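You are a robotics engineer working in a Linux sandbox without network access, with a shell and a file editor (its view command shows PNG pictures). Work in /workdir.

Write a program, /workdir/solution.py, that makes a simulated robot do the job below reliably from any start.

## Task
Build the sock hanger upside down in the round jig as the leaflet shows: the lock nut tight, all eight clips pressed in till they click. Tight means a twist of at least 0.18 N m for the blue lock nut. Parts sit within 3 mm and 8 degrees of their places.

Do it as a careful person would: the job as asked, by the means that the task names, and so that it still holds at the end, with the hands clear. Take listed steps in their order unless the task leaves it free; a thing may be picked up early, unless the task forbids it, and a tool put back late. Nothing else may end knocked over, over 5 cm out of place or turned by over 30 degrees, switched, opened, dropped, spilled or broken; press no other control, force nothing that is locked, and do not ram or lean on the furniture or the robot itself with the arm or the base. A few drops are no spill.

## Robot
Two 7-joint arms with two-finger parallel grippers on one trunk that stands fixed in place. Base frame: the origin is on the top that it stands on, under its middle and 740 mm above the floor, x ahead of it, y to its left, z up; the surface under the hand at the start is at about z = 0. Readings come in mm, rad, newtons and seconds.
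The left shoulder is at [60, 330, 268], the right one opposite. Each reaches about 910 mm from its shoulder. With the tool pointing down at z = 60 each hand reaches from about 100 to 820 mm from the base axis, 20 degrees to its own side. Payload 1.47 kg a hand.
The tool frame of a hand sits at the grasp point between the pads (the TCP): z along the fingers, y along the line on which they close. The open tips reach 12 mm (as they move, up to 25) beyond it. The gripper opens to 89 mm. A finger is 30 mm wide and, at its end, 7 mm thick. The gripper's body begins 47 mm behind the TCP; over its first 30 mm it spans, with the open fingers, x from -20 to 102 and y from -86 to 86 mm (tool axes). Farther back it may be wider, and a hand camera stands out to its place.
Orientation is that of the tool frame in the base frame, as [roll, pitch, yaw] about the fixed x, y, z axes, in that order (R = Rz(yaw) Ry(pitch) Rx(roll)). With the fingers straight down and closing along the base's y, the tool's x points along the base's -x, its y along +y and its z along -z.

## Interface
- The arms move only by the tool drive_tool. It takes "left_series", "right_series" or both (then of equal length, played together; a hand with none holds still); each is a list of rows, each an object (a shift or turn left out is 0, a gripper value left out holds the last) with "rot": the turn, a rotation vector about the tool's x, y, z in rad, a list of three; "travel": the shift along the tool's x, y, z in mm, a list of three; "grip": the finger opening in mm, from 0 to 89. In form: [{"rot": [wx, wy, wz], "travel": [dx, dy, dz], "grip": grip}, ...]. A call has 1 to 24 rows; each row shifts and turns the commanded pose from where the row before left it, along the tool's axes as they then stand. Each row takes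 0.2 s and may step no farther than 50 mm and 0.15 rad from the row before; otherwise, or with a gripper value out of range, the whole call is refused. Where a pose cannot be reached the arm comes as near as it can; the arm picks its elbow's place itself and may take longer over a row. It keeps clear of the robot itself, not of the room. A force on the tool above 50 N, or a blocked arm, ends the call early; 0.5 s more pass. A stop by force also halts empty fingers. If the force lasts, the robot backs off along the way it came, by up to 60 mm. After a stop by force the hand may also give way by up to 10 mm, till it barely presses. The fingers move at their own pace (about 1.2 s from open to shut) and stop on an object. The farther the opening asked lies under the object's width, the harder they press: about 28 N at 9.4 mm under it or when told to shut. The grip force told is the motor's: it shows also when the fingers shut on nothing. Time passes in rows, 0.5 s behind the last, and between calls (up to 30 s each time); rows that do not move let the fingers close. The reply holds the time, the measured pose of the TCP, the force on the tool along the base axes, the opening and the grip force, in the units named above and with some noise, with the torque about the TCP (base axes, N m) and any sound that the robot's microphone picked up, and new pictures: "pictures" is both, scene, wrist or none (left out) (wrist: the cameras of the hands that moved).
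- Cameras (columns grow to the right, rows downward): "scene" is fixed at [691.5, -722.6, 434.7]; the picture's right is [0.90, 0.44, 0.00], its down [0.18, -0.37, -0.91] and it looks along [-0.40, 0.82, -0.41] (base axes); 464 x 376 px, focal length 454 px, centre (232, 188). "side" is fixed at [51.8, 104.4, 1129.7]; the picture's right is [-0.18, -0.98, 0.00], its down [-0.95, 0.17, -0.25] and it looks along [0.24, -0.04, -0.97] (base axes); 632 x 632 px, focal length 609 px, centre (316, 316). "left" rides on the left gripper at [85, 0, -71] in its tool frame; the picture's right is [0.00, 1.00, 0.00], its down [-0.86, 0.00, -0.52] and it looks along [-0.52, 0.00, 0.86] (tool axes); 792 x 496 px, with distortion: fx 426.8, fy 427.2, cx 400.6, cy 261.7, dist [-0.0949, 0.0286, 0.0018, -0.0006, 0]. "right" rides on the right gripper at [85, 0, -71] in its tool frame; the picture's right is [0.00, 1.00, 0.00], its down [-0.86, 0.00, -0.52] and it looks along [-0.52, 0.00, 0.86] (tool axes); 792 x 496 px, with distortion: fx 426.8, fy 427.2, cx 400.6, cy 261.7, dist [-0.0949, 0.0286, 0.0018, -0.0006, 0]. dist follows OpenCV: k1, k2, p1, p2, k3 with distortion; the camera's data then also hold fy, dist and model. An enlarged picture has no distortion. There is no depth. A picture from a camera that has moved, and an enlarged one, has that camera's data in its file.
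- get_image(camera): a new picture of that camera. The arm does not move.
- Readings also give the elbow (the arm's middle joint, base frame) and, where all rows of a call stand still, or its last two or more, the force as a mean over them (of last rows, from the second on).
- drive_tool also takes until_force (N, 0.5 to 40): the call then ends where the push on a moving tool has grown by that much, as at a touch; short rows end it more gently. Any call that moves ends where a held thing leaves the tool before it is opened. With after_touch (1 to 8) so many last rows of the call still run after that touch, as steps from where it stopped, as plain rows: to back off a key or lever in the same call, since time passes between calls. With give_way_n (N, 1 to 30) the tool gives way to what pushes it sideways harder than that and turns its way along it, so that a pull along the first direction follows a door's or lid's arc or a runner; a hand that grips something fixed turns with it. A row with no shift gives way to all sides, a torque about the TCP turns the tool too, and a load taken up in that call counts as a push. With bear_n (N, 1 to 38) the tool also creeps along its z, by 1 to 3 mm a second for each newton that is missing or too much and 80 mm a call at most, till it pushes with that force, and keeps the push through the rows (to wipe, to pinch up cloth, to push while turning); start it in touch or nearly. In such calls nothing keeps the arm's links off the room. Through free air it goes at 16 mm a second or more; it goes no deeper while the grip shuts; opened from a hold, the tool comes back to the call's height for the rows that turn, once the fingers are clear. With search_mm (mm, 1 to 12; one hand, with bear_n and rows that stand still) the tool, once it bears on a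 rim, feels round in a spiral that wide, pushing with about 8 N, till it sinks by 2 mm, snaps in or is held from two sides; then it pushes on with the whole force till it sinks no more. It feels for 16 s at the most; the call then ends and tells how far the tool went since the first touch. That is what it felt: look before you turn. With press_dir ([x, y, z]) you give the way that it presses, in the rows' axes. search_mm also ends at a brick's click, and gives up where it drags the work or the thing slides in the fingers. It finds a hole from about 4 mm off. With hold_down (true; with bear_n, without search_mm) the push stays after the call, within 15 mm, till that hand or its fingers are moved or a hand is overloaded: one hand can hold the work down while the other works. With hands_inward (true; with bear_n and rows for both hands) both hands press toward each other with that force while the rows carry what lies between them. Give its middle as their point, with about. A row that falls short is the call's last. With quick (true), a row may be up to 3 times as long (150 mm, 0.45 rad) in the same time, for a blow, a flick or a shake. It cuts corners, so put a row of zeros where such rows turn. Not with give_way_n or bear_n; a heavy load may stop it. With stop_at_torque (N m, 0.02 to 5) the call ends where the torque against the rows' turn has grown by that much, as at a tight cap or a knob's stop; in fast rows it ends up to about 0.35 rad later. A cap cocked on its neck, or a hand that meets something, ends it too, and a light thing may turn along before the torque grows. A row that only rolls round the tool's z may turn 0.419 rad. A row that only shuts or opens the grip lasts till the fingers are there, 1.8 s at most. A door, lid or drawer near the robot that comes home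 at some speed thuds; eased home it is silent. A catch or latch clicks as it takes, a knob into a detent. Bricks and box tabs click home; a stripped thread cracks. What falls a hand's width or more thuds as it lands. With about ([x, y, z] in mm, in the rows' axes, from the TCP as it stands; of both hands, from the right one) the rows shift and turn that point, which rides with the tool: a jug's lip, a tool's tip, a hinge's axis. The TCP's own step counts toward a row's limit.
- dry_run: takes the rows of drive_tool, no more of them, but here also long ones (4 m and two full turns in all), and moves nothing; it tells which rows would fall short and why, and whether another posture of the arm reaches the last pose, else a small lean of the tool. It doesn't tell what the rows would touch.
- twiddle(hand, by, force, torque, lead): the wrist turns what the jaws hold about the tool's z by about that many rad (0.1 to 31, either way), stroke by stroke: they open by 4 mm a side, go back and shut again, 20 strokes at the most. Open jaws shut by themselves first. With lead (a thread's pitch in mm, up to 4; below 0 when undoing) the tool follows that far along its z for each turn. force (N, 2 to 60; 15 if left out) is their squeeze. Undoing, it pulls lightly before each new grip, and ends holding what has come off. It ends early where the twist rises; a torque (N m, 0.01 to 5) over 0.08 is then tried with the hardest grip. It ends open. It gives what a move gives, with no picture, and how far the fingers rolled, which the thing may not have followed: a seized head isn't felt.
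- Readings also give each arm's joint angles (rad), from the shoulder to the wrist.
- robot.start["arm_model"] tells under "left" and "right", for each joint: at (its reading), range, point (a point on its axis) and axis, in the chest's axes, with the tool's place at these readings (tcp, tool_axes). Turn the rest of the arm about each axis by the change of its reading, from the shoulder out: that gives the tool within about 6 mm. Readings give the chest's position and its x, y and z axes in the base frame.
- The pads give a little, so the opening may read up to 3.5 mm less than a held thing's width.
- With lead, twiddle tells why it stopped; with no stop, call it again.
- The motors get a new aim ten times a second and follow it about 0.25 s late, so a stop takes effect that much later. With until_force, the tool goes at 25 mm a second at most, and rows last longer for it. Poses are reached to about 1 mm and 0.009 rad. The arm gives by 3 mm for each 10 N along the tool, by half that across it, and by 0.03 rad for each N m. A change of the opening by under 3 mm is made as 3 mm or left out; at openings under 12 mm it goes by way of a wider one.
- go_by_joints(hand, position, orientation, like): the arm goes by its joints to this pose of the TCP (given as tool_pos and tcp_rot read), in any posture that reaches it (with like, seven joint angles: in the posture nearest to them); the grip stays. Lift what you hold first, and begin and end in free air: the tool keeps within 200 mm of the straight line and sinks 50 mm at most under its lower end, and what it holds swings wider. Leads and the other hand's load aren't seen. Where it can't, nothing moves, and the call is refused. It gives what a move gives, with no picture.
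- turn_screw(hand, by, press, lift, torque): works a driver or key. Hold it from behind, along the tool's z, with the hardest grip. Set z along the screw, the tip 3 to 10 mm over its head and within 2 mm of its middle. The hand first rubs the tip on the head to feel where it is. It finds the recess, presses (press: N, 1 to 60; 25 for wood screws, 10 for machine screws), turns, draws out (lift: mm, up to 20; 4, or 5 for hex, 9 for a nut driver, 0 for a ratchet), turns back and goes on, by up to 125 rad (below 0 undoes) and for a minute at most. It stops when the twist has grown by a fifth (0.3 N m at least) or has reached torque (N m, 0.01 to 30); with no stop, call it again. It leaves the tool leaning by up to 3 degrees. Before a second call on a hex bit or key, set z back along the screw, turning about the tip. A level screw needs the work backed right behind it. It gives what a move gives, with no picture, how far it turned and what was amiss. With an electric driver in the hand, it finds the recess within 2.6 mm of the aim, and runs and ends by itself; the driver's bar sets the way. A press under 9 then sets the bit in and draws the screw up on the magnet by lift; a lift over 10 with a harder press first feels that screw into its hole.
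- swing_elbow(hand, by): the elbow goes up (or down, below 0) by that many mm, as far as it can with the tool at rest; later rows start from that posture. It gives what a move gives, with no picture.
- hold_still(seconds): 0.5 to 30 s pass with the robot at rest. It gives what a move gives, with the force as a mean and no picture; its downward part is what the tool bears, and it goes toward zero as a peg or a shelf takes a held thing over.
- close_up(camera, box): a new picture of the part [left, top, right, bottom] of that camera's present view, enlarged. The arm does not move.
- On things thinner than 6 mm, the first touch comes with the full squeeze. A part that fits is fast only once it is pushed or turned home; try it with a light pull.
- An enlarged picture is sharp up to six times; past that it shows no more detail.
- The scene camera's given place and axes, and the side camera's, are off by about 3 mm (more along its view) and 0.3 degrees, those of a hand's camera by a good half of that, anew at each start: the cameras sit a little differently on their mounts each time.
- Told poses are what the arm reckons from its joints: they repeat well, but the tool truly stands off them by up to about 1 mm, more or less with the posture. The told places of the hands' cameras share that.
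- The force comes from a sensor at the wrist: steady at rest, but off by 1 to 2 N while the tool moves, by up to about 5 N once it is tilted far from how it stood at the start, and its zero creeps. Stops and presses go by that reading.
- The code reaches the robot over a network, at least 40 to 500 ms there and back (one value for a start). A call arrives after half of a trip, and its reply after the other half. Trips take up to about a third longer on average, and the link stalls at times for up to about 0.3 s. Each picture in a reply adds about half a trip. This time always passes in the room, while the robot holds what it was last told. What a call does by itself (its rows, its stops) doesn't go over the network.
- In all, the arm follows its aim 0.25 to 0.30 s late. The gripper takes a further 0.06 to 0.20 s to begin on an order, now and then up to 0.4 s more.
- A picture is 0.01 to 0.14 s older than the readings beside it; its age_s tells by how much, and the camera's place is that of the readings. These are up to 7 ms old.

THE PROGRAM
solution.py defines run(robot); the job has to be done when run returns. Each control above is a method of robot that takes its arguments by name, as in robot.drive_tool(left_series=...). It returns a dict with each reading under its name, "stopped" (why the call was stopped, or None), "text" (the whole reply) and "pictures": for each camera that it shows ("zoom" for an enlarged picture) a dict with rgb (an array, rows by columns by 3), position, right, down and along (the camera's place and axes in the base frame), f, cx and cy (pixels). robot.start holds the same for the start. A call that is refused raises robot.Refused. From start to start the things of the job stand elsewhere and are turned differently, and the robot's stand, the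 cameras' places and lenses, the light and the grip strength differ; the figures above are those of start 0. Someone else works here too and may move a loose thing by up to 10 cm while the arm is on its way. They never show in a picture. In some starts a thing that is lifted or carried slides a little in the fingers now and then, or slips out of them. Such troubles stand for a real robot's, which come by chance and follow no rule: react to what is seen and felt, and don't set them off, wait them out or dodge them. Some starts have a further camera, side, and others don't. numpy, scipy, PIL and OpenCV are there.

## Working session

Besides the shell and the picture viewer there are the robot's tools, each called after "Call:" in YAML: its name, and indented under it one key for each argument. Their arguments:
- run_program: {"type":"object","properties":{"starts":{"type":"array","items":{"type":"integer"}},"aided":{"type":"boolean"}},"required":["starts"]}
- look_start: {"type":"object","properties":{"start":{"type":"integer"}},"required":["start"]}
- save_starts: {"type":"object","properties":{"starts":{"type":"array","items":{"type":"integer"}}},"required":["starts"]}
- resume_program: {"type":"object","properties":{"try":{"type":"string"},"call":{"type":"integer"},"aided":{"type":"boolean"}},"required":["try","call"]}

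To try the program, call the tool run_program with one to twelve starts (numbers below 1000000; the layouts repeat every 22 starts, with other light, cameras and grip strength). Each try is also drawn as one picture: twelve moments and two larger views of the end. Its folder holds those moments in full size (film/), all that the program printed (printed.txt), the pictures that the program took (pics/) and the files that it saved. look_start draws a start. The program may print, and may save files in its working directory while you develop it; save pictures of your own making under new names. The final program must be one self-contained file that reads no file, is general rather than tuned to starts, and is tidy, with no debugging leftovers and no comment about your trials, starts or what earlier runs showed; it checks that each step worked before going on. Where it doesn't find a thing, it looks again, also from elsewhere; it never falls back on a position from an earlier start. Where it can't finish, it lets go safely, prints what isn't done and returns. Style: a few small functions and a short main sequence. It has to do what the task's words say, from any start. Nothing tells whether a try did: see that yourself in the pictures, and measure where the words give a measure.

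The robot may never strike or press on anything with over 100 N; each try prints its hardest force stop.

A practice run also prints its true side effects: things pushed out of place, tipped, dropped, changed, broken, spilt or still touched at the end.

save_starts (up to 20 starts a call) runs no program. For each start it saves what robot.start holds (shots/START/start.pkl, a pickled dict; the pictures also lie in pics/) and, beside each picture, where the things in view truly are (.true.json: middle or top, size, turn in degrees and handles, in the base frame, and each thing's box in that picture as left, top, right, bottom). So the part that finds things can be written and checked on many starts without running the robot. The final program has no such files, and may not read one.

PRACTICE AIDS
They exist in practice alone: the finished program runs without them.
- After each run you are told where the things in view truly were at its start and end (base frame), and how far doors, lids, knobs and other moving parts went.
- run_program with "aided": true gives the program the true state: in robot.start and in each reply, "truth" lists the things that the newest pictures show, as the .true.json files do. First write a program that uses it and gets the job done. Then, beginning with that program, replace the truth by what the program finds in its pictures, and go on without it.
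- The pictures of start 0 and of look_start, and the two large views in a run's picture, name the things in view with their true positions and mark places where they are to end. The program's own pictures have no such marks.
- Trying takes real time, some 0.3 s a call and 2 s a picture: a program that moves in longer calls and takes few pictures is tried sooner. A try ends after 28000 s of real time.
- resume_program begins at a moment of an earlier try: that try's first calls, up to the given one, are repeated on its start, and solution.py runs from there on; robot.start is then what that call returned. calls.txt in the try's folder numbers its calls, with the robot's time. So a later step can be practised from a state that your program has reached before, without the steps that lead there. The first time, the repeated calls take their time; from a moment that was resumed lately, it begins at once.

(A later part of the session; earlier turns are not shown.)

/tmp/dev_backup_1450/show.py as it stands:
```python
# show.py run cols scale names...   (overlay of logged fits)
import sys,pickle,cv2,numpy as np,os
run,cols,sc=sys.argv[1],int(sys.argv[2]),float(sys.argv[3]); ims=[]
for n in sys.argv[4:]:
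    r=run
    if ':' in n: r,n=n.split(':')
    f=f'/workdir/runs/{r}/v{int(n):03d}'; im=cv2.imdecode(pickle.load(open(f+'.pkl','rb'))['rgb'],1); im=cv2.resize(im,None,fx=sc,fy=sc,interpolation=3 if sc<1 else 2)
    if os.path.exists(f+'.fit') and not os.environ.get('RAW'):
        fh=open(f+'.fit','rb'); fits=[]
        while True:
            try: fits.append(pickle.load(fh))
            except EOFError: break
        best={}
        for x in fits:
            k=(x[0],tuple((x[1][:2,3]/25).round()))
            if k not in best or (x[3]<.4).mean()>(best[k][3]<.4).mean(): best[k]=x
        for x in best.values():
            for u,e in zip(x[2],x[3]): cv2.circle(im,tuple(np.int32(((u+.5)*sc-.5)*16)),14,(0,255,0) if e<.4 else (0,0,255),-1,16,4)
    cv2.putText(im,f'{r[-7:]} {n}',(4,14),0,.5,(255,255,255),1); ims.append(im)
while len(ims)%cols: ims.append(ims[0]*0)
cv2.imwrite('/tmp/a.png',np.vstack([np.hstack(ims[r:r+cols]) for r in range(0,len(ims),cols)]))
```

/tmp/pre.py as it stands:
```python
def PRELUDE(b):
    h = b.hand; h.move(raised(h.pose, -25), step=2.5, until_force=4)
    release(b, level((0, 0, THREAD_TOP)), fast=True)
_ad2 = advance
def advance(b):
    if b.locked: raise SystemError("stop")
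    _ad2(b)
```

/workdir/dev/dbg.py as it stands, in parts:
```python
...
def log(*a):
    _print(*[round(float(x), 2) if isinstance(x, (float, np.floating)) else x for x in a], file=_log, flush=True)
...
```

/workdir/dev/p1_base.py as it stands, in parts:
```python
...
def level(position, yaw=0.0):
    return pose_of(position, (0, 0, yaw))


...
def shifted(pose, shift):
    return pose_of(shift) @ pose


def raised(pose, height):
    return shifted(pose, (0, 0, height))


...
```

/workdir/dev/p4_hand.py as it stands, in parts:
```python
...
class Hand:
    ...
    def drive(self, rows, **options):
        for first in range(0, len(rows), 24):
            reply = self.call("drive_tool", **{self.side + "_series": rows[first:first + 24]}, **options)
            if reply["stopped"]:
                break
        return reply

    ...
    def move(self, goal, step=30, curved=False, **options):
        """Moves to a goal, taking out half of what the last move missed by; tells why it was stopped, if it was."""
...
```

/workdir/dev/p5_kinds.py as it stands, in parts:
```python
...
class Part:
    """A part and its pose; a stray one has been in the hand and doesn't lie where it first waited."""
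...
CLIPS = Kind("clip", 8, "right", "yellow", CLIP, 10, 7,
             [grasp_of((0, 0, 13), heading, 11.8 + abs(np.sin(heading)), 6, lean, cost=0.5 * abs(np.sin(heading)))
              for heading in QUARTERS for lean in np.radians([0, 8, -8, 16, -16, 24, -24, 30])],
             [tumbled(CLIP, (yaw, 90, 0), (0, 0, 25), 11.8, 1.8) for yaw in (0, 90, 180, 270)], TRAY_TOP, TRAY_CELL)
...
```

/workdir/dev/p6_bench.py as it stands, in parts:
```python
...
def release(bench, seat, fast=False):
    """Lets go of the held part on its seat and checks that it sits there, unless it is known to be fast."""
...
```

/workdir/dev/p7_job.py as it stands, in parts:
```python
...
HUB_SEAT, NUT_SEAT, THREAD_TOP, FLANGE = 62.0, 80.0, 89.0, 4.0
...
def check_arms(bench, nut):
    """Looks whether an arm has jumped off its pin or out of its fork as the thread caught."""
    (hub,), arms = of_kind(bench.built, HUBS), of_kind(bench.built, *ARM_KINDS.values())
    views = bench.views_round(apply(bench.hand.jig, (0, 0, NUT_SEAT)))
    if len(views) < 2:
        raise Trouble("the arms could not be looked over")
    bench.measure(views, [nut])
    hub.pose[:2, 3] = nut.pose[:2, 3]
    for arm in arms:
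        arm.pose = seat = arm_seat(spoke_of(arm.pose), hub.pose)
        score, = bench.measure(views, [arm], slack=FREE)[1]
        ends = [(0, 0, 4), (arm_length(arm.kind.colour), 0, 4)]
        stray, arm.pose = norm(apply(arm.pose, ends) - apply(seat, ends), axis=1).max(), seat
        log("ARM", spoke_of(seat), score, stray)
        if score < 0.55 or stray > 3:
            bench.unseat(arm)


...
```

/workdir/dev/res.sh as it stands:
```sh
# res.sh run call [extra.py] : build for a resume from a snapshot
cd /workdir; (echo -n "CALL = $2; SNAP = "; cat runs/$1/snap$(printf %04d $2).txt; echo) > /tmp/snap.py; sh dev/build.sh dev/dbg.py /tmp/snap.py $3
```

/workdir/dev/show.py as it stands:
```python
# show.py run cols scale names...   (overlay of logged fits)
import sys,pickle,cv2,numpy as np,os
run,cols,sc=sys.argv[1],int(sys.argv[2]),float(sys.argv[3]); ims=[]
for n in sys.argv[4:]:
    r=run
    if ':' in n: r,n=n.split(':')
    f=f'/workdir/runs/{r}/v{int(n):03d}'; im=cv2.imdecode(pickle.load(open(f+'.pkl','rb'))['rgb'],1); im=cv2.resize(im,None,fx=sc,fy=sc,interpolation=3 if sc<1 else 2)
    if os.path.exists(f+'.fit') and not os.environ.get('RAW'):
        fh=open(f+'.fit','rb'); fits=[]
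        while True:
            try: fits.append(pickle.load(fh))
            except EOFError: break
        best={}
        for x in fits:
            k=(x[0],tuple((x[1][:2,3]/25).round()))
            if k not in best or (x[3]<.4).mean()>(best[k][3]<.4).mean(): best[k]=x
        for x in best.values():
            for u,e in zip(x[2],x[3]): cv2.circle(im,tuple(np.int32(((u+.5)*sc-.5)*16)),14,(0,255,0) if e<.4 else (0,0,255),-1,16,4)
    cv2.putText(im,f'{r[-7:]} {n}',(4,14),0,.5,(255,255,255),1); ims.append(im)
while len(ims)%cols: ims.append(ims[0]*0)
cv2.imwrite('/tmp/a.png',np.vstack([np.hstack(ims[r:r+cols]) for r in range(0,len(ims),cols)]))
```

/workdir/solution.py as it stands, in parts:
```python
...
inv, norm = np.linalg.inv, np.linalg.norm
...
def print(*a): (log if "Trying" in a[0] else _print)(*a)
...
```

View /tmp/a.png

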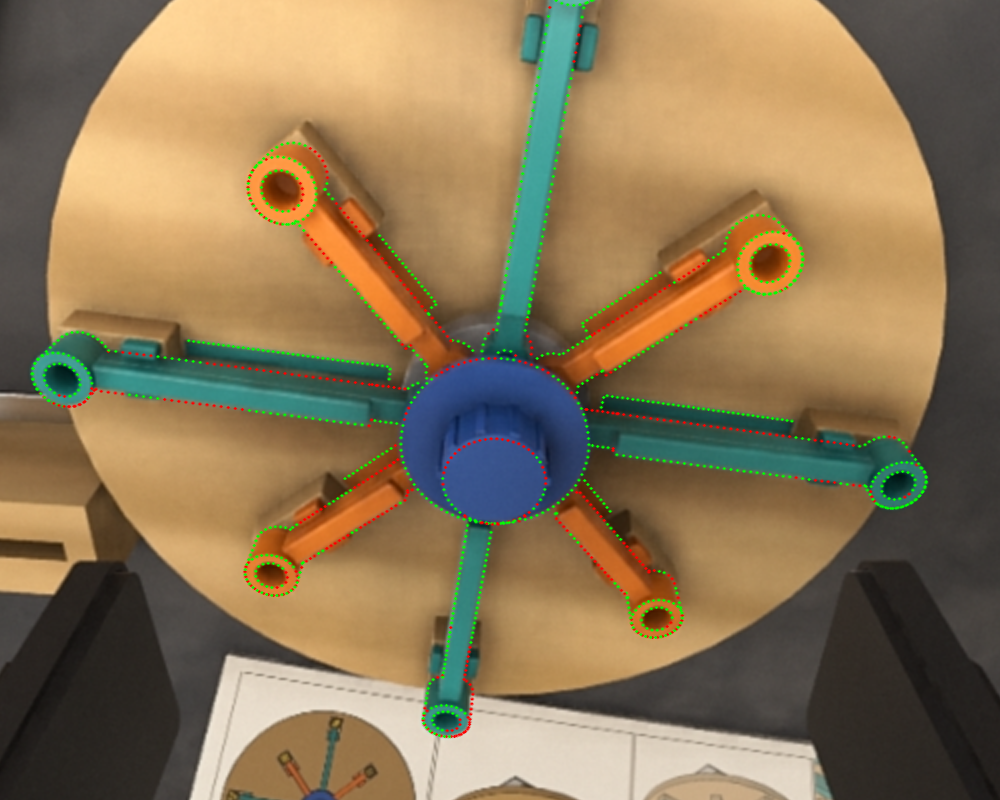

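```bash
cd /workdir; sed -i 's/if score < 0.55 or stray > 3:/if score < 0.48 or stray > 3.3:/' dev/p7_job.py
cat > dev/pre_pop.py <<'EOF'
def _state(b):
    T = b.hand.robot.get_image(camera="scene")["truth"]; _n[1] += 1
    return [(t["name"][:11], np.round(t["centre"], 1).tolist(), t["yaw"], t["tilt"]) for t in T if "arm" in t["name"] and (t["tilt"] > 3 or abs((t["yaw"] + 22.5) % 45 - 22.5) > 6 or t["centre"][2] < 77)]
def PRELUDE(b):
    h = b.hand; rng = np.random.default_rng(SEED); base = h.pose
    for k in range(60):
        h.move(shifted(base, (*rng.uniform(-1.0, 1.0, 2), 0)), step=3)
        h.move(raised(h.pose, -25), step=2.5, until_force=4)
        s = _state(b)
        if s: break
        h.drive([{"rot": [0, 0, 0.2], "travel": [0, 0, 0.05]}] * 4 + [{"rot": [0, 0, -0.2], "travel": [0, 0, -0.05]}] * 8 + [{"travel": [0, 0, -2]}] * 5 + [{"rot": [0, 0, 0.2]}] * 4)
    log("POPPED", k, s)
    release(b, level((0, 0, THREAD_TOP)), fast=True)
_ad2 = advance
def advance(b):
    if b.locked: b.built += [Part(CLIPS, np.eye(4))] * 8; return
    _ad2(b)
def finish(b): return []
EOF
cat > dev/ev.sh <<'EOF'
# ev.sh run : short event list
grep -E "TROUBLE|POPPED|^ARM|SEARCH|LAID|TEST|DROP call|reaches|FINAL|flange|leaflet|Trace|Error|^cpu|go_by|search_mm|thud|crack" /workdir/runs/$1/log.txt | grep -v "TROUBLE.*slipped" | sed -e "s/[(']//g; s/), /; /g; s/, / /g" | awk '/^ARM/{a=a" "$2":"$3"/"$4; next} a{print "ARMS"a; a=""} {print}' | cut -c1-${2:-330}
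EOF
(cat dev/pre_pop.py; echo "SEED = 1") > /tmp/pre.py; sh dev/res.sh 026_start4 327 /tmp/pre.py
```

```text
(no output)
```

Call:
resume_program:
  try: "026_start4"
  call: 327
  aided: true

```text
start 4: the program ran to its end; ended at 1866 s after 762 calls; force stops 0; side effects: none; picture: runs/041_start4/film.png
truly, at the start (base frame, mm): white hanger hook middle [460.0, -225.0, 50.0], turned -85.0 degrees; grey pinned hub middle [492.0, -349.0, 9.0], turned -104.0 degrees; long teal arm middle [137.0, 177.0, 8.0], turned -120.0 degrees; short orange arm middle [161.0, 335.0, 8.0], turned -110.0 degrees; long teal arm middle [268.0, 112.0, 8.0], turned -99.0 degrees; short orange arm middle [282.0, 368.0, 8.0], turned -113.0 degrees; long teal arm middle [335.0, 143.0, 8.0], turned -105.0 degrees; short orange arm middle [341.0, 308.0, 8.0], turned -88.0 degrees; long teal arm middle [415.0, 204.0, 8.0], turned -65.0 degrees; short orange arm middle [497.0, 255.0, 8.0], turned -104.0 degrees; yellow swivel clip middle [244.0, -245.0, 31.0], turned -108.0 degrees; yellow swivel clip middle [229.0, -289.0, 31.0], turned -108.0 degrees; yellow swivel clip middle [215.0, -332.0, 31.0], turned -108.0 degrees; yellow swivel clip middle [201.0, -376.0, 31.0], turned -108.0 degrees; yellow swivel clip middle [291.0, -261.0, 31.0], turned -108.0 degrees; yellow swivel clip middle [277.0, -304.0, 31.0], turned -108.0 degrees
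truly, at the end (base frame, mm): white hanger hook middle [365.0, -50.0, 50.0], turned -90.0 degrees; grey pinned hub middle [364.0, -49.0, 71.0], turned 1.0 degrees; long teal arm middle [482.0, 188.0, 8.0], turned 103.0 degrees; short orange arm middle [405.0, -10.0, 80.0], turned 44.0 degrees; long teal arm middle [364.0, 26.0, 80.0], turned 89.0 degrees; short orange arm middle [324.0, -9.0, 80.0], turned 134.0 degrees; long teal arm middle [289.0, -50.0, 80.0], turned -180.0 degrees; short orange arm middle [449.0, 346.0, 8.0], turned 23.0 degrees; long teal arm middle [364.0, -124.0, 80.0], turned -90.0 degrees; short orange arm middle [405.0, -90.0, 80.0], turned -46.0 degrees; yellow swivel clip middle [244.0, -245.0, 31.0], turned -108.0 degrees; yellow swivel clip middle [229.0, -289.0, 31.0], turned -108.0 degrees; yellow swivel clip middle [215.0, -332.0, 31.0], turned -108.0 degrees; yellow swivel clip middle [201.0, -376.0, 31.0], turned -108.0 degrees; yellow swivel clip middle [291.0, -261.0, 31.0], turned -108.0 degrees; yellow swivel clip middle [277.0, -304.0, 31.0], turned -108.0 degrees
Not done: too many steps did not work; 1 x teal arm not fitted; 1 x orange arm not fitted; 1 x lock nut not fitted; 8 x clip not fitted; the lock nut is not tight.
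```

```bash
cd /workdir; sh dev/ev.sh 041_start4
```

```text
POPPED 1 [short orang [316.0 -78.0 74.0] -159.0 12; short orang [410.0 -14.0 82.0] 47.0 69; long teal a [377.0 -124.0 74.0] -78.0 8)]
ARMS 0:0.68/1.71 3:0.1/0.0 1:0.66/0.83 7:0.24/0.0 5:0.67/1.07 2:0.68/1.71 4:0.11/0.0 6:0.1/0.0
TROUBLE the lock nut had to come off again
LAID [360. 240.   0.] lean 0
SEARCH v006 4 NUT [360. 240.   0.] score 0.85 at [360.5  239.03  11.2 ] tilt 0 cpu 1.99
SEARCH v010 4 teal [440.58 -49.85  79.59] score 0.72 at [ 377.87 -125.07   73.1 ] tilt 7 cpu 6.98
SEARCH v014 4 teal [ 365.45 -125.09   79.59] score 0.75 at [446.74 -58.67  85.79] tilt 1 cpu 4.14
SEARCH v018 4 orange [405.87  -9.42  79.59] score 0.72 at [410.88 -14.33  82.22] tilt 66 cpu 4.19
SEARCH v022 4 orange [324.94 -90.41  79.59] score 0.75 at [316.89 -79.19  73.87] tilt 12 cpu 4.18
LAID [360. 400.   0.] lean 0
TROUBLE the teal arm could not go straight to a seat
SEARCH v026 4 teal [360. 400.   0.] score 0.95 at [360.93 398.88   8.14] tilt 0 cpu 3.05
  . l 795.7 go_by 0 {position: [330.0 450.0 280.0] like: [-0.4182243295792293 -0.65 0.0 2.4 0.0 1.35 -0.41822432957922917] orientation: [3.141592653589793 0.0 0.0]} [329.7 449.9 280.1] F [ 0.   0.2 -0.2] T [-0.01 -0.01  0.  ] w 88.3 J3 -0.0 
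TROUBLE the orange arm could not go straight to a seat
TROUBLE the left hand was stopped: stopped in row 9 left hand): the arm was blocked; the commanded pose is now the measured one
LAID [480. 320.   0.] lean 64
SEARCH v030 4 orange [480. 320.   0.] score 0.81 at [475.64 302.06   8.69] tilt 89 cpu 2.76
  . l 864.1 go_by 0 {position: [330.0 450.0 280.0] like: [-0.4182243295792293 -0.65 0.0 2.4 0.0 1.35 -0.41822432957922917] orientation: [3.141592653589793 0.0 0.0]} [329.8 449.9 280.1] F [ 0.   0.6 -0.1] T [-0.06  0.    0.01] w 88.3 J3 -0.0 stops so far: 1
TROUBLE the orange arm could not go straight to a seat
LAID [240. 280.   0.] lean 16
TROUBLE the orange arm could not go straight to a seat
SEARCH v034 4 orange [240. 280.   0.] score 0.93 at [239.62 279.83   8.31] tilt 1 cpu 2.84
  . l 964.8 go_by 0 {position: [330.0 450.0 280.0] like: [-0.4182243295792293 -0.65 0.0 2.4 0.0 1.35 -0.41822432957922917] orientation: [3.141592653589793 0.0 0.0]} [329.7 449.6 279.9] F [-0.1  0.4 -0.3] T [-0.03 -0.02  0.01] w 45.1 J3 -0.0 stops so far: 1
TROUBLE the orange arm could not go straight to a seat
LAID [480. 320.   0.] lean 64
TROUBLE the orange arm could not go straight to a seat
SEARCH v040 4 orange [480. 320.   0.] score 0.32 at [471.   302.72   8.43] tilt 99 cpu 4.64
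SEARCH v044 4 orange [530. 380.   0.] score 0.32 at [462.98 303.92   8.27] tilt 175 cpu 4.88
SEARCH v048 4 orange [530. 190.   0.] score 0.84 at [485.8  306.25   8.26] tilt 91 cpu 2.45
  . l 1109.3 go_by 0 {position: [330.0 450.0 280.0] like: [-0.4182243295792293 -0.65 0.0 2.4 0.0 1.35 -0.41822432957922917] orientation: [3.141592653589793 0.0 0.0]} [330.  450.2 280.3] F [ 0.1  0.4 -0.3] T [-0.04  0.01  0.  ] w 45.1 J3 -0.0 stops so far: 1
TROUBLE the orange arm could not go straight to a seat
LAID [480. 320.   0.] lean 64
TROUBLE the orange arm could not go straight to a seat
SEARCH v054 4 orange [480. 320.   0.] score 0.32 at [471.7  301.25   8.44] tilt 110 cpu 5.24
SEARCH v058 4 orange [530. 380.   0.] score 0.29 at [506.97 314.84   9.27] tilt 88 cpu 5.15
SEARCH v062 4 orange [530. 190.   0.] score 0.83 at [486.37 304.92   7.97] tilt 91 cpu 2.47
  DROP call 722 1230.4 [475.  151.7 139.7] ] heard: thud stops so far: 1 stopped in row 16 left hand): the held thing left the tool; the commanded pose is now the measured one
SEARCH v066 4 teal [475.  151.7 139.7] score 0.95 at [482.1  187.67   7.77] tilt 1 cpu 3.02
LAID [440. 360.   0.] lean 64
TROUBLE the orange arm could not go straight to a seat
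SEARCH v070 4 orange [440. 360.   0.] score 0.81 at [448.25 343.27   8.43] tilt 90 cpu 2.85
LAID [440. 360.   0.] lean 64
TROUBLE the orange arm could not go straight to a seat
SEARCH v074 4 orange [440. 360.   0.] score 0.8 at [447.6  346.88   8.95] tilt 90 cpu 2.46
  . l 1373.5 go_by 0 {position: [330.0 450.0 280.0] like: [-0.4182243295792293 -0.65 0.0 2.4 0.0 1.35 -0.41822432957922917] orientation: [3.141592653589793 0.0 0.0]} [330.3 450.4 279.8] F [ 0.1  0.4 -0.3] T [-0.04  0.01  0.  ] w 88.8 J3 -0.0 stops so far: 1
TROUBLE the orange arm could not go straight to a seat
LAID [440. 360.   0.] lean 64
TROUBLE the orange arm could not go straight to a seat
SEARCH v078 4 orange [440. 360.   0.] score 0.83 at [447.72 346.     8.8 ] tilt 90 cpu 2.59
  . l 1437.1 go_by 0 {position: [330.0 450.0 280.0] like: [-0.4182243295792293 -0.65 0.0 2.4 0.0 1.35 -0.41822432957922917] orientation: [3.141592653589793 0.0 0.0]} [330.1 449.7 280.5] F [ 0.1  0.4 -0.3] T [-0.04  0.    0.  ] w 88.3 J3 -0.0 stops so far: 1
TROUBLE the orange arm could not go straight to a seat
LAID [440. 360.   0.] lean 64
TROUBLE the orange arm could not go straight to a seat
SEARCH v082 4 orange [440. 360.   0.] score 0.82 at [449.09 344.97   8.81] tilt 91 cpu 2.68
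  . l 1499.5 go_by 0 {position: [330.0 450.0 280.0] like: [-0.4182243295792293 -0.65 0.0 2.4 0.0 1.35 -0.41822432957922917] orientation: [3.141592653589793 0.0 0.0]} [330.5 449.8 279.7] F [ 0.5  0.5 -0.4] T [-0.05  0.06  0.01] w 88.3 J3 -0.0 stops so far: 1
TROUBLE the orange arm could not go straight to a seat
LAID [440. 360.   0.] lean 64
TROUBLE the orange arm could not go straight to a seat
SEARCH v086 4 orange [440. 360.   0.] score 0.8 at [449.97 341.77   9.  ] tilt 90 cpu 2.72
  . l 1561.8 go_by 0 {position: [330.0 450.0 280.0] like: [-0.4182243295792293 -0.65 0.0 2.4 0.0 1.35 -0.41822432957922917] orientation: [3.141592653589793 0.0 0.0]} [330.2 450.2 279.7] F [ 0.3  0.8 -0.6] T [-0.09  0.03  0.  ] w 88.8 J3 -0.0 stops so far: 1
TROUBLE the orange arm could not go straight to a seat
LAID [440. 360.   0.] lean 64
TROUBLE the orange arm could not go straight to a seat
SEARCH v090 4 orange [440. 360.   0.] score 0.76 at [447.62 345.34   8.81] tilt 90 cpu 2.74
  . l 1624.0 go_by 0 {position: [330.0 450.0 280.0] like: [-0.4182243295792293 -0.65 0.0 2.4 0.0 1.35 -0.41822432957922917] orientation: [3.141592653589793 0.0 0.0]} [329.7 449.9 279.7] F [ 0.3  0.8 -0.2] T [-0.1   0.02  0.  ] w 88.8 J3 -0.0 stops so far: 1
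TROUBLE the orange arm could not go straight to a seat
LAID [440. 360.   0.] lean 64
TROUBLE the orange arm could not go straight to a seat
SEARCH v094 4 orange [440. 360.   0.] score 0.79 at [448.52 345.92   8.64] tilt 90 cpu 2.68
  . l 1687.4 go_by 0 {position: [330.0 450.0 280.0] like: [-0.4182243295792293 -0.65 0.0 2.4 0.0 1.35 -0.41822432957922917] orientation: [3.141592653589793 0.0 0.0]} [330.3 450.1 279.9] F [ 0.2  0.9 -0.7] T [-0.11  0.02  0.  ] w 88.8 J3 -0.0 stops so far: 1
TROUBLE the orange arm could not go straight to a seat
LAID [440. 360.   0.] lean 64
TROUBLE the orange arm could not go straight to a seat
SEARCH v098 4 orange [440. 360.   0.] score 0.79 at [447.4  343.44   8.25] tilt 90 cpu 2.69
  . l 1749.3 go_by 0 {position: [330.0 450.0 280.0] like: [-0.4182243295792293 -0.65 0.0 2.4 0.0 1.35 -0.41822432957922917] orientation: [3.141592653589793 0.0 0.0]} [329.7 450.4 280.4] F [ 0.3  0.8 -0.6] T [-0.1   0.04  0.  ] w 88.8 J3 -0.0 stops so far: 1
TROUBLE the orange arm could not go straight to a seat
  . l 1769.9 drive 11 {} [460.8 396.2 156.2] F [ 0.9  0.6 -0.4] T [-0.05  0.02 -0.14] w 8.9 J3 0.0 heard: thud stops so far: 1
  DROP call 1034 1770.4 [460.9 396.3 156.2] ] stops so far: 1 stopped in row 1 left hand): the held thing left the tool; the commanded pose is now the measured one
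SEARCH v102 4 orange [460.9 396.3 156.2] score 0.9 at [467.95 269.57   8.82] tilt 88 cpu 2.64
  . l 1801.5 go_by 0 {position: [330.0 450.0 280.0] like: [-0.4182243295792293 -0.65 0.0 2.4 0.0 1.35 -0.41822432957922917] orientation: [3.141592653589793 0.0 0.0]} [330.2 450.4 280.2] F [ 0.2  0.8 -0.3] T [-0.1   0.01  0.  ] w 88.8 J3 -0.0 stops so far: 1
TROUBLE the orange arm could not go straight to a seat
LAID [440. 360.   0.] lean 64
TROUBLE the orange arm could not go straight to a seat
SEARCH v106 4 orange [440. 360.   0.] score 0.79 at [449.09 345.7    8.57] tilt 90 cpu 2.75
  . l 1864.1 go_by 0 {position: [330.0 450.0 280.0] like: [-0.4182243295792293 -0.65 0.0 2.4 0.0 1.35 -0.41822432957922917] orientation: [3.141592653589793 0.0 0.0]} [330.1 450.  280.4] F [ 0.5  0.8 -0.1] T [-0.09  0.06  0.  ] w 88.3 J3 -0.0 stops so far: 1
TROUBLE the orange arm could not go straight to a seat
TROUBLE too many steps did not work
cpu 115.99
```

```bash
cd /workdir; grep -v "fit measure JIG\|twidd\|until_force': 8\|^look\|reaches" runs/041_start4/log.txt | sed -n '/SEARCH v026/,/SEARCH v040/p' | cut -c1-210
```

```text
SEARCH v026 4 teal [360. 400.   0.] score 0.95 at [360.93 398.88   8.14] tilt 0 cpu 3.05
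  . l 795.7 go_by 0 {'position': [330.0, 450.0, 280.0], 'like': [-0.4182243295792293, -0.65, 0.0, 2.4, 0.0, 1.35, -0.41822432957922917], 'orientation': [3.141592653589793, 0.0, 0.0]} [329.7 449.9 280.1] F [ 0. 
TROUBLE the orange arm could not go straight to a seat
Trying again: the orange arm could not go straight to a seat.
ADVANCE 468 6
plan orange arm [411. -14.  82.] 0 lean 29 -> table cpu 0.68
  . l 809.9 drive 8 {'until_force': 4} [424.1  18.9 110.2] F [ 0.5  0.3 -0.2] T [-0.04  0.06 -0.05] w 25.7 J3 -0.1 
  . l 811.2 drive 1 {} [424.1  19.1 110.3] F [0.4 0.3 0.1] T [-0.03  0.04 -0.03] w 15.1 J3 -0.1 
  . l 822.3 drive 14 {} [522.1 269.8 154.1] F [ 0.   0.7 -0.5] T [-0.03  0.05  0.07] w 15.1 J3 0.5 the left wrist leant on something, up to 19 N stops so far: 1 stopped in row 9 (left hand): the arm was blocked
TROUBLE the left hand was stopped: stopped in row 9 (left hand): the arm was blocked; the commanded pose is now the measured one
Trying again: the left hand was stopped: stopped in row 9 (left hand): the arm was blocked; the commanded pose is now the measured one.
ADVANCE 481 6
  . l 824.7 drive 7 {} [521.3 329.  147.8] F [ 0.4  0.1 -0.4] T [-0.02  0.05 -0.03] w 15.1 J3 0.5 stops so far: 1
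  . l 826.3 drive 4 {} [521.1 328.5  52.2] F [ 0.8  0.3 -0.3] T [-0.03  0.07 -0.05] w 15.1 J3 0.4 stops so far: 1
  . l 828.6 drive 7 {'until_force': 3} [521.1 328.4  33.9] F [0.4 0.5 1. ] T [ 0.06  0.   -0.03] w 15.1 J3 0.4 stops so far: 1 stopped in row 7 (left hand): TOUCH
  . l 830.0 drive 1 {} [521.1 327.5  35.4] F [-1.1 -0.7  3.9] T [ 0.14 -0.03  0.02] w 20.5 J3 0.4 stops so far: 1
  . l 831.9 drive 6 {} [536.5 343.6  35.1] F [-2.8 -1.4  6.4] T [ 0.25 -0.1   0.06] w 20.0 J3 0.4 stops so far: 1
  . l 833.7 drive 5 {} [564.6 373.5  53.5] F [ 0.6  0.3 -0.5] T [-0.05  0.08 -0.04] w 21.3 J3 0.4 stops so far: 1
  . l 835.1 drive 1 {} [564.5 373.6  53.4] F [ 0.6  0.4 -0.4] T [-0.04  0.08 -0.03] w 45.1 J3 0.4 stops so far: 1
LAID [480. 320.   0.] lean 64
  . l 836.9 drive 1 {} [564.5 373.5  53.5] F [0.6 0.1 0.4] T [-0.04  0.07 -0.04] w 88.3 J3 0.4 stops so far: 1
  . l 838.7 drive 4 {} [564.4 373.7 168.7] F [ 0.7  0.  -0.7] T [-0.05  0.11 -0.08] w 88.3 J3 0.4 stops so far: 1
  . l 841.4 drive 10 {} [456.6 364.7 196. ] F [-0.1  0.1 -0.5] T [0.01 0.   0.01] w 88.3 J3 0.4 stops so far: 1
  . l 842.4 drive 1 {'pictures': 'wrist'} [456.7 364.4 196.3] F [ 0.2  0.5 -0.5] T [-0.05  0.03  0.  ] w 88.3 J3 0.4 stops so far: 1
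  . l 845.5 drive 10 {} [519.3 350.4 196.3] F [0.2 0.4 0.2] T [-0.05  0.02  0.01] w 88.3 J3 0.4 stops so far: 1
  . l 846.5 drive 1 {'pictures': 'wrist'} [518.9 350.6 196.2] F [0.1 0.4 0.1] T [-0.04  0.01  0.01] w 88.3 J3 0.4 stops so far: 1
  . l 849.6 drive 10 {} [517.  285.8 196.2] F [ 0.   0.6 -0.1] T [-0.08  0.    0.  ] w 88.3 J3 0.4 stops so far: 1
  . l 850.6 drive 1 {'pictures': 'wrist'} [516.8 286.3 196.1] F [0.  0.4 0.1] T [-0.04  0.    0.  ] w 88.3 J3 0.4 stops so far: 1
  . l 853.6 drive 10 {} [454.  277.8 196.5] F [ 0.4  0.3 -0.3] T [-0.03  0.05  0.  ] w 88.3 J3 0.4 stops so far: 1
  . l 854.6 drive 1 {'pictures': 'wrist'} [453.9 277.8 196. ] F [ 0.   0.2 -0.2] T [-0.01  0.    0.  ] w 88.3 J3 0.4 stops so far: 1
SEARCH v030 4 orange [480. 320.   0.] score 0.81 at [475.64 302.06   8.69] tilt 89 cpu 2.76
  . l 858.9 drive 3 {} [453.6 277.5 267.4] F [-0.1  0.3 -0.4] T [-0.03 -0.02  0.  ] w 88.3 J3 0.4 stops so far: 1
  . l 862.7 drive 15 {} [329.9 450.1 279.9] F [-0.1  0.6 -0.2] T [-0.07 -0.01  0.01] w 88.3 J3 0.3 stops so far: 1
  . l 864.1 go_by 0 {'position': [330.0, 450.0, 280.0], 'like': [-0.4182243295792293, -0.65, 0.0, 2.4, 0.0, 1.35, -0.41822432957922917], 'orientation': [3.141592653589793, 0.0, 0.0]} [329.8 449.9 280.1] F [ 0. 
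TROUBLE the orange arm could not go straight to a seat
Trying again: the orange arm could not go straight to a seat.
ADVANCE 506 6
  . l 868.0 drive 1 {} [329.7 449.9 280.1] F [-0.2  0.6 -0.1] T [-0.06 -0.03  0.01] w 17.6 J3 -0.0 stops so far: 1
plan orange arm [317. -79.  74.] 0 lean 28 -> table cpu 1.91
  . l 869.8 drive 1 {} [329.7 449.9 280.1] F [-0.2  0.2  0.3] T [-0.01 -0.03  0.01] w 44.8 J3 -0.0 stops so far: 1
  . l 875.3 drive 24 {} [300.2 -90.3 140.8] F [0.  0.7 0. ] T [-0.06 -0.01 -0.04] w 44.8 J3 1.9 stops so far: 1
  . l 876.3 drive 1 {} [299.7 -90.2 141.8] F [-0.2  0.7 -0.3] T [-0.06 -0.05 -0.05] w 44.8 J3 1.9 stops so far: 1
  . l 877.6 drive 1 {} [299.6 -90.2 141.7] F [-0.1  0.7 -0.1] T [-0.06 -0.03 -0.04] w 17.6 J3 1.9 stops so far: 1
  . l 879.0 drive 3 {} [308.3 -85.4 121.8] F [-0.4  0.8 -0.4] T [-0.07 -0.08 -0.05] w 17.6 J3 1.9 stops so far: 1
  . l 881.4 drive 8 {'until_force': 4} [320.2 -80.   97.4] F [-0.5  0.7 -0.1] T [-0.07 -0.07 -0.06] w 17.6 J3 2.0 stops so far: 1
  . l 883.0 drive 1 {} [320.1 -80.1  97.4] F [-0.3  0.5  0. ] T [-0.05 -0.04 -0.04] w 8.1 J3 2.0 stops so far: 1
  . l 884.6 drive 4 {} [320.1 -80.5 115.7] F [-0.1  0.6 -0.3] T [-0.05 -0.03 -0.03] w 8.1 J3 2.0 stops so far: 1
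  . l 886.0 drive 2 {} [320.5 -80.7 152.5] F [-0.3  0.4  0. ] T [-0.04 -0.03 -0.04] w 8.1 J3 1.9 stops so far: 1
  . l 890.1 drive 17 {} [235.2 286.  152.5] F [ 0.   0.5 -0.3] T [-0.04  0.01  0.01] w 8.1 J3 0.7 stops so far: 1
  . l 892.3 drive 5 {} [235.8 286.7  49.4] F [-0.2  0.8 -0.2] T [-0.09 -0.04  0.01] w 8.1 J3 0.7 stops so far: 1
  . l 894.7 drive 7 {'until_force': 3} [235.6 286.5  32.3] F [0.1 0.4 0.7] T [-0.03 -0.02  0.01] w 8.1 J3 0.7 stops so far: 1 stopped in row 7 (left hand): TOUCH
  . l 895.9 drive 1 {} [235.6 286.5  32.3] F [-0.2  0.3  0.1] T [-0.01 -0.03  0.  ] w 14.3 J3 0.7 stops so far: 1
  . l 897.7 drive 5 {} [242.1 276.6  75.9] F [-0.3  0.4 -0.6] T [-0.01 -0.04 -0.01] w 14.3 J3 0.6 stops so far: 1
  . l 899.2 drive 1 {} [242.2 276.6  75.8] F [-0.5  0.4 -0.4] T [-0.03 -0.07 -0.01] w 45.1 J3 0.6 stops so far: 1
LAID [240. 280.   0.] lean 16
TROUBLE the orange arm could not go straight to a seat
Trying again: the orange arm could not go straight to a seat.
ADVANCE 524 6
  . l 901.0 drive 1 {} [242.2 276.6  75.7] F [-0.3  0.6 -0.4] T [-0.05 -0.03  0.  ] w 88.3 J3 0.6 stops so far: 1
  . l 902.4 drive 2 {} [242.6 276.7 128.5] F [-0.4  0.7 -0.5] T [-0.04 -0.05  0.01] w 88.3 J3 0.5 stops so far: 1
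  . l 904.2 drive 5 {} [267.1 332.1 223.7] F [-0.1  0.4 -0.1] T [-0.04 -0.03  0.01] w 88.3 J3 0.1 stops so far: 1
  . l 905.1 drive 1 {'pictures': 'wrist'} [267.1 331.7 223.3] F [-0.1  0.3  0. ] T [-0.03 -0.02  0.  ] w 88.3 J3 0.1 stops so far: 1
  . l 908.2 drive 10 {} [285.5 299.9 196.8] F [ 0.   0.5 -0.1] T [-0.06 -0.01  0.01] w 88.3 J3 -0.2 stops so far: 1
  . l 909.2 drive 1 {'pictures': 'wrist'} [285.5 299.9 196.7] F [ 0.1  0.2 -0.1] T [-0.01  0.01  0.  ] w 88.3 J3 -0.2 stops so far: 1
  . l 912.3 drive 10 {} [267.  238.6 196.8] F [-0.1  0.2 -0.3] T [-0.01 -0.02 -0.01] w 88.3 J3 -0.3 stops so far: 1
  . l 913.3 drive 1 {'pictures': 'wrist'} [267.1 238.7 196.8] F [-0.1  0.2 -0.3] T [-0.01 -0.02 -0.01] w 88.3 J3 -0.3 stops so far: 1
  . l 916.4 drive 10 {} [236.1 222.9 224. ] F [ 0.2  0.4 -0.4] T [-0.04  0.02  0.  ] w 88.3 J3 -0.5 stops so far: 1
  . l 917.4 drive 1 {'pictures': 'wrist'} [236.1 223.  223.8] F [ 0.2  0.3 -0.2] T [-0.01  0.02  0.  ] w 88.3 J3 -0.5 stops so far: 1
SEARCH v034 4 orange [240. 280.   0.] score 0.93 at [239.62 279.83   8.31] tilt 1 cpu 2.84
  . l 923.7 drive 1 {} [236.1 223.  223.8] F [ 0.   0.5 -0.2] T [-0.05  0.    0.  ] w 18.4 J3 -0.5 stops so far: 1
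plan teal arm [ 378. -125.   73.] 2 lean 7 -> 0 cpu 1.4
  . l 925.8 drive 1 {} [236.1 222.9 223.7] F [ 0.   0.4 -0.2] T [-0.05 -0.01  0.  ] w 45.1 J3 -0.5 stops so far: 1
  . l 929.7 drive 16 {} [ 380.3 -132.2  140.7] F [ 0.   0.9 -0.1] T [-0.12 -0.01  0.01] w 45.1 J3 -0.5 stops so far: 1
  . l 931.3 drive 1 {} [ 379.9 -132.2  140.8] F [-0.1  0.5 -0.5] T [-0.03 -0.01  0.  ] w 18.4 J3 -0.5 stops so far: 1
  . l 932.7 drive 3 {} [ 379.6 -130.8  119.7] F [-0.2  0.  -0.4] T [ 0.02 -0.04  0.  ] w 18.4 J3 -0.5 stops so far: 1
  . l 935.1 drive 8 {'until_force': 4} [ 378.5 -126.6   92.4] F [-0.3  0.6 -0.3] T [-0.06 -0.05  0.  ] w 18.4 J3 -0.5 stops so far: 1
  . l 936.4 drive 1 {} [ 378.5 -126.6   92.4] F [-0.3  0.3 -0.2] T [-0.02 -0.05  0.  ] w 8.1 J3 -0.5 stops so far: 1
  . l 938.0 drive 4 {} [ 378.5 -126.3  110.3] F [-0.1  0.3 -0.6] T [ 0.   -0.02  0.  ] w 8.1 J3 -0.5 stops so far: 1
  . l 939.2 drive 2 {} [ 378.6 -126.5  147. ] F [-0.2  0.5 -0.8] T [-0.04 -0.04  0.  ] w 8.1 J3 -0.5 stops so far: 1
  . l 940.5 drive 3 {} [ 365.2 -124.4  146.4] F [-0.2  0.4 -0.5] T [-0.03 -0.04  0.  ] w 8.1 J3 -0.5 stops so far: 1
  . l 941.7 drive 2 {} [ 365.  -125.1  116.9] F [-0.1  0.3 -0.3] T [-0.03 -0.02  0.  ] w 8.1 J3 -0.5 stops so far: 1
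  . l 942.7 drive 1 {'pictures': 'wrist'} [ 364.9 -125.   117.2] F [-0.1  0.4 -0.4] T [-0.03 -0.02  0.01] w 8.1 J3 -0.5 stops so far: 1
   fit measure_load teal 0.87 n158 d [0.41 0.12 0.05 | 0.00 0.05 0.01]
   fit measure HUB 0.00 n0 d [0.00 -0.00 0.00 | -0.00 0.00 -0.00]
  . l 943.9 drive 1 {} [ 365.8 -123.8  112.7] F [-0.3 -0.1 -0.2] T [ 0.02 -0.03  0.01] w 8.1 J3 -0.5 stops so far: 1
  . l 945.1 drive 1 {} [ 366.  -123.8  109.4] F [ 0.   0.3 -0.4] T [-0.03  0.    0.  ] w 8.1 J3 -0.5 stops so far: 1
  . l 946.0 drive 1 {} [ 365.6 -123.5  108. ] F [-0.1  0.1 -0.2] T [ 0.   -0.03  0.  ] w 8.1 J3 -0.5 stops so far: 1
   over [0.39 0.41 9.76] [-0.03  0.22 -0.33]
  . l 948.1 drive 6 {'until_force': 4} [ 366.1 -124.2   98.6] F [-0.1  0.5  0.3] T [-0.04 -0.01  0.01] w 8.1 J3 -0.5 stops so far: 1 stopped in row 6 (left hand): TOUCH
height -0.06
  . l 949.5 drive 1 {} [ 364.9 -123.4   98.7] F [ 0.2  0.3 -0.5] T [-0.02  0.02  0.  ] w 14.0 J3 -0.5 stops so far: 1
  . l 951.3 drive 5 {} [ 365.  -123.6  143.5] F [-0.2  0.5 -0.6] T [-0.05 -0.03  0.  ] w 14.0 J3 -0.5 stops so far: 1
  . l 952.8 drive 1 {} [ 365.2 -123.5  143.6] F [ 0.2  0.4 -0.6] T [-0.03  0.03  0.  ] w 45.1 J3 -0.5 stops so far: 1
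  . l 953.8 drive 1 {'pictures': 'wrist'} [ 365.2 -123.5  143.6] F [-0.1  0.4 -0.4] T [-0.05 -0.01  0.  ] w 45.1 J3 -0.5 stops so far: 1
   fit measure teal 0.88 n228 d [-0.49 -0.69 0.01 | 0.00 0.01 0.09]
BUILT teal arm [-20.95 0.90 72.01 | 0.02 -0.00 -179.78]
ADVANCE 560 7
  . l 955.9 drive 5 {} [ 364.9 -124.1  278.5] F [-0.2  0.4 -0.6] T [-0.04 -0.03  0.01] w 45.1 J3 -0.5 stops so far: 1
  . l 961.6 drive 24 {} [361.6 425.4 282.6] F [0.  0.5 0.1] T [-0.05  0.    0.  ] w 45.1 J3 -0.7 stops so far: 1
  . l 962.8 drive 2 {} [332.3 449.2 282.6] F [ 0.2  0.2 -0.5] T [-0.01  0.03  0.  ] w 45.1 J3 -0.7 stops so far: 1
  . l 964.8 go_by 0 {'position': [330.0, 450.0, 280.0], 'like': [-0.4182243295792293, -0.65, 0.0, 2.4, 0.0, 1.35, -0.41822432957922917], 'orientation': [3.141592653589793, 0.0, 0.0]} [329.7 449.6 279.9] F [-0.1
TROUBLE the orange arm could not go straight to a seat
Trying again: the orange arm could not go straight to a seat.
ADVANCE 564 7
  . l 966.6 drive 1 {} [329.5 449.7 280.1] F [-0.3  0.5 -0.2] T [-0.05 -0.05  0.  ] w 26.5 J3 -0.0 stops so far: 1
plan orange arm [476. 302.   9.] 0 lean 15 -> table cpu 0.5
  . l 968.2 drive 1 {} [329.5 449.7 280.1] F [-0.2  0.6 -0.4] T [-0.06 -0.04  0.  ] w 45.1 J3 -0.0 stops so far: 1
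  . l 971.4 drive 12 {} [517.6 283.5 139.8] F [ 0.   0.4 -0.3] T [-0.04 -0.01  0.02] w 45.1 J3 0.3 stops so far: 1
  . l 972.8 drive 3 {} [516.1 283.   87.1] F [ 0.   0.6 -0.5] T [-0.06  0.01  0.03] w 45.1 J3 0.3 stops so far: 1
  . l 974.1 drive 1 {} [516.2 282.9  87.4] F [0.1 0.5 0. ] T [-0.05  0.01  0.03] w 25.9 J3 0.3 stops so far: 1
  . l 975.5 drive 3 {} [511.7 284.8  66.6] F [-0.3  0.4 -0.4] T [-0.03 -0.03  0.02] w 25.9 J3 0.2 stops so far: 1
  . l 977.6 drive 7 {'until_force': 4} [504.9 287.8  39.9] F [ 0.   0.3 -0.2] T [-0.02 -0.01  0.01] w 25.9 J3 0.2 stops so far: 1
  . l 979.0 drive 1 {} [504.9 287.8  40. ] F [-0.1  0.3 -0.2] T [-0.03 -0.01  0.01] w 14.9 J3 0.2 stops so far: 1
  . l 980.6 drive 4 {} [504.7 287.7  58. ] F [ 0.   0.2 -0.6] T [0.   0.02 0.01] w 14.9 J3 0.2 stops so far: 1
  . l 982.5 drive 4 {} [505.  287.8 156.5] F [-0.3  0.3 -0.2] T [-0.01 -0.04  0.01] w 14.9 J3 0.3 stops so far: 1
  . l 985.4 drive 11 {} [503.8 354.5 156.7] F [ 0.6  0.3 -0.7] T [-0.08  0.03 -0.1 ] w 14.9 J3 0.1 stops so far: 1
  . l 987.2 drive 5 {} [504.6 353.5  52.2] F [ 0.7  0.3 -0.6] T [-0.07  0.04 -0.1 ] w 14.9 J3 0.2 stops so far: 1
  . l 989.6 drive 7 {'until_force': 3} [504.3 353.9  34.3] F [ 0.8  0.2 -0.4] T [-0.06  0.05 -0.11] w 14.9 J3 0.2 stops so far: 1 stopped in row 7 (left hand): TOUCH
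  . l 990.7 drive 1 {} [504.5 351.8  35.7] F [-0.4 -2.2  4.2] T [ 0.17  0.03 -0.01] w 20.5 J3 0.2 stops so far: 1
  . l 992.7 drive 6 {} [505.4 373.8  35.6] F [ 0.8 -2.7  4.5] T [ 0.17  0.05 -0.08] w 20.5 J3 0.2 stops so far: 1
  . l 994.5 drive 5 {} [505.6 417.   53.5] F [ 0.8  0.4 -0.6] T [-0.08  0.04 -0.11] w 21.3 J3 0.1 stops so far: 1
  . l 995.8 drive 1 {} [505.7 417.   53.5] F [ 0.7  0.  -0.4] T [-0.03  0.03 -0.09] w 45.1 J3 0.1 stops so far: 1
LAID [480. 320.   0.] lean 64
TROUBLE the orange arm could not go straight to a seat
Trying again: the orange arm could not go straight to a seat.
ADVANCE 583 7
  . l 997.6 drive 1 {} [505.8 416.7  53.9] F [ 0.5 -0.6  1.2] T [-0.06  0.04 -0.1 ] w 88.3 J3 0.1 stops so far: 1
  . l 999.3 drive 4 {} [506.5 416.2 168.4] F [ 0.7  0.4 -0.8] T [-0.12  0.03 -0.09] w 88.8 J3 0.1 stops so far: 1
  . l 1004.7 drive 23 {} [453.1 278.3 196.5] F [ 0.   0.7 -0.3] T [-0.09 -0.02  0.01] w 88.8 J3 0.4 stops so far: 1
  . l 1005.7 drive 1 {'pictures': 'wrist'} [453.3 278.3 196.4] F [ 0.2  0.6 -0.4] T [-0.07  0.02  0.01] w 88.8 J3 0.4 stops so far: 1
  . l 1008.8 drive 10 {} [516.9 286.2 196.2] F [ 0.2  0.2 -0.3] T [-0.01  0.02  0.  ] w 88.8 J3 0.4 stops so far: 1
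  . l 1009.8 drive 1 {'pictures': 'wrist'} [516.7 286.  196.4] F [ 0.   0.5 -0.2] T [-0.05  0.01  0.01] w 88.8 J3 0.4 stops so far: 1
  . l 1012.9 drive 10 {} [519.4 351.7 196. ] F [ 0.   0.4 -0.4] T [-0.05  0.    0.01] w 88.8 J3 0.3 stops so far: 1
  . l 1013.9 drive 1 {'pictures': 'wrist'} [519.5 351.2 196. ] F [ 0.1  0.5 -0.5] T [-0.06  0.    0.01] w 88.8 J3 0.3 stops so far: 1
  . l 1017.0 drive 10 {} [456.  363.7 196. ] F [-0.1  0.3 -0.4] T [-0.03 -0.02  0.  ] w 88.8 J3 0.4 stops so far: 1
  . l 1017.9 drive 1 {'pictures': 'wrist'} [456.1 363.7 195.9] F [-0.1  0.2 -0.3] T [-0.02 -0.02  0.  ] w 88.8 J3 0.4 stops so far: 1
SEARCH v040 4 orange [480. 320.   0.] score 0.32 at [471.   302.72   8.43] tilt 99 cpu 4.64
```

```bash
cd /workdir; RAW=1 python3 dev/show.py 041_start4 2 0.9 2 4 40 41
```

```text
(no output)
```

View /tmp/a.png

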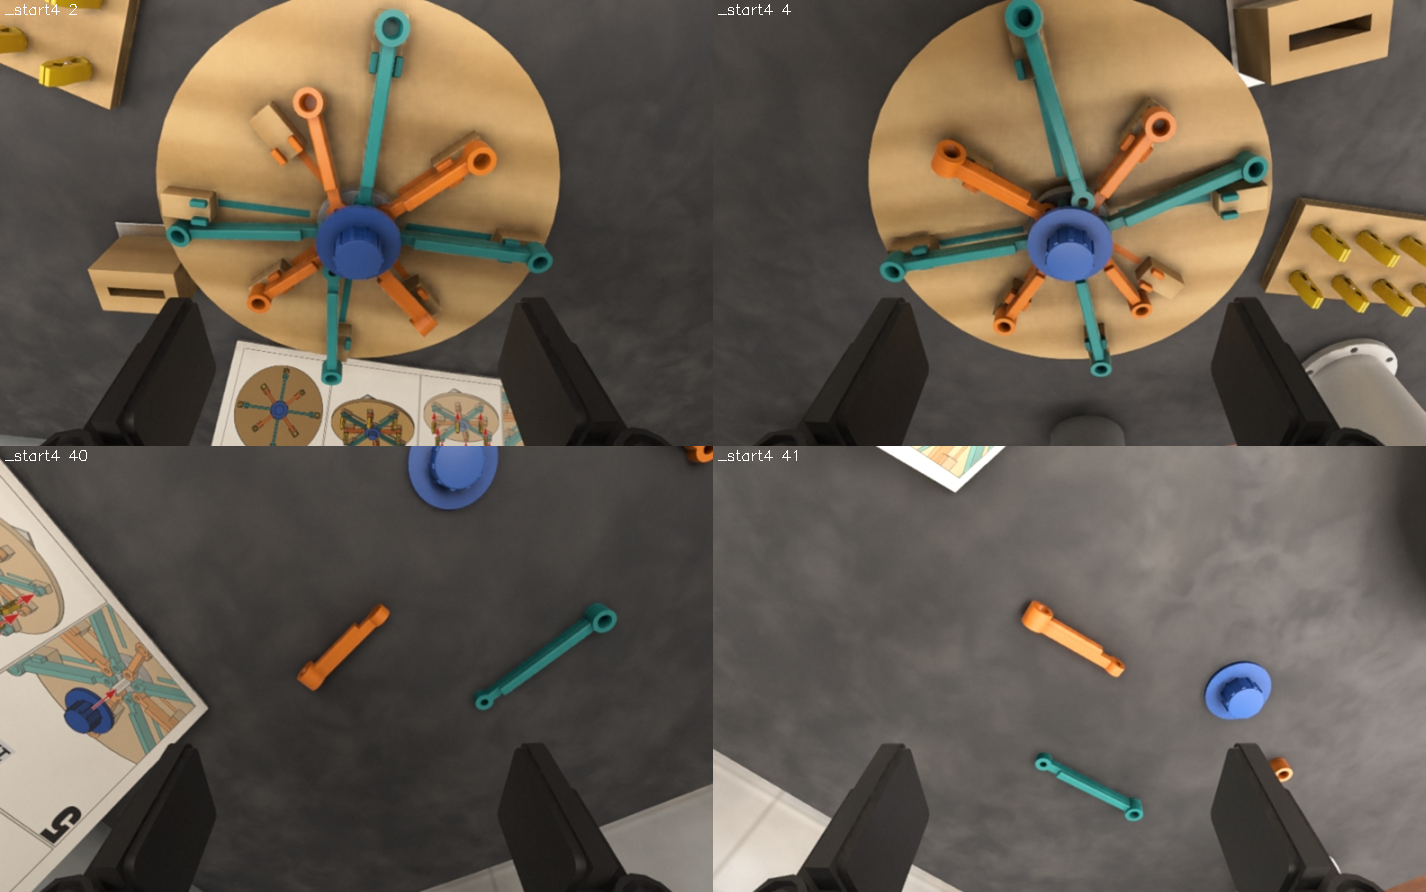

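```bash
cd /workdir; cat > dev/x6.py <<'EOF'
import numpy as np
def run(robot):
    def state():
        T = robot.get_image(camera="scene")["truth"]
        hook = [t["centre"] for t in T if "hook" in t["name"]]; hub = [t["centre"] for t in T if "hub" in t["name"]]
        return sum(1 for t in T if "arm" in t["name"] and (t["tilt"] > 3 or abs((t["yaw"] + 22.5) % 45 - 22.5) > 6 or t["centre"][2] < 77)), np.array((hook + hub)[0][:2]), len(hook)
    base = np.array(robot.start["left_tool_pos"]); now = [base]; f = open("x.txt", "w")
    def drive(rows, **k):
        r = robot.drive_tool(left_series=rows, **k); now[0] = np.array(r["left_tool_pos"]); return r
    def go(goal, step, **k):
        d = goal - now[0]; n = min(int(np.ceil(np.linalg.norm(d) / step)), 24)
        return drive([{"travel": (np.array([-d[1], -d[0], -d[2]]) / n).tolist()}] * n, **k)
    z0 = 121.3; bad, hook, seen = state()
    for k, off in enumerate(OFFS):
        xy = hook + BIAS + np.array(off)
        go(np.array([*xy, z0 + 8]), 3); go(np.array([*xy, z0 + 4]), 3); at = now[0][:2]
        go(np.array([*xy, z0 - 4]), 2.5, until_force=4); n, after, seen = state(); z0 = now[0][2]
        print(k, off, "above", (at - hook).round(1), "touch", (now[0][:2] - hook).round(1), "moved", (after - hook).round(1), "tool-hook", (now[0][:2] - after).round(1), seen, "z", z0, "POP %d" % (n - bad) if n > bad else "", file=f, flush=True)
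        drive([{"rot": [0, 0, 0.2], "travel": [0, 0, 0.05]}] * 4 + [{"rot": [0, 0, -0.2], "travel": [0, 0, -0.05]}] * 8 + [{"travel": [0, 0, -2]}] * 5 + [{"rot": [0, 0, 0.2]}] * 4)
        bad, hook, seen = state()
        if bad > 4: break
EOF
(cat dev/x6.py; echo "BIAS = np.array([0.3, 0.0]); OFFS = [(0,0),(0,0),(0,1.5),(0,-1.5),(0,0),(0,0),(0,1.5),(0,-1.5),(0,0),(0,0),(0,1.5),(0,-1.5),(0,0),(0,0),(1.5,0),(-1.5,0),(0,0),(1.5,0),(-1.5,0),(1.5,0),(-1.5,0),(1.5,0),(-1.5,0)]") > solution.py
```

```text
(no output)
```

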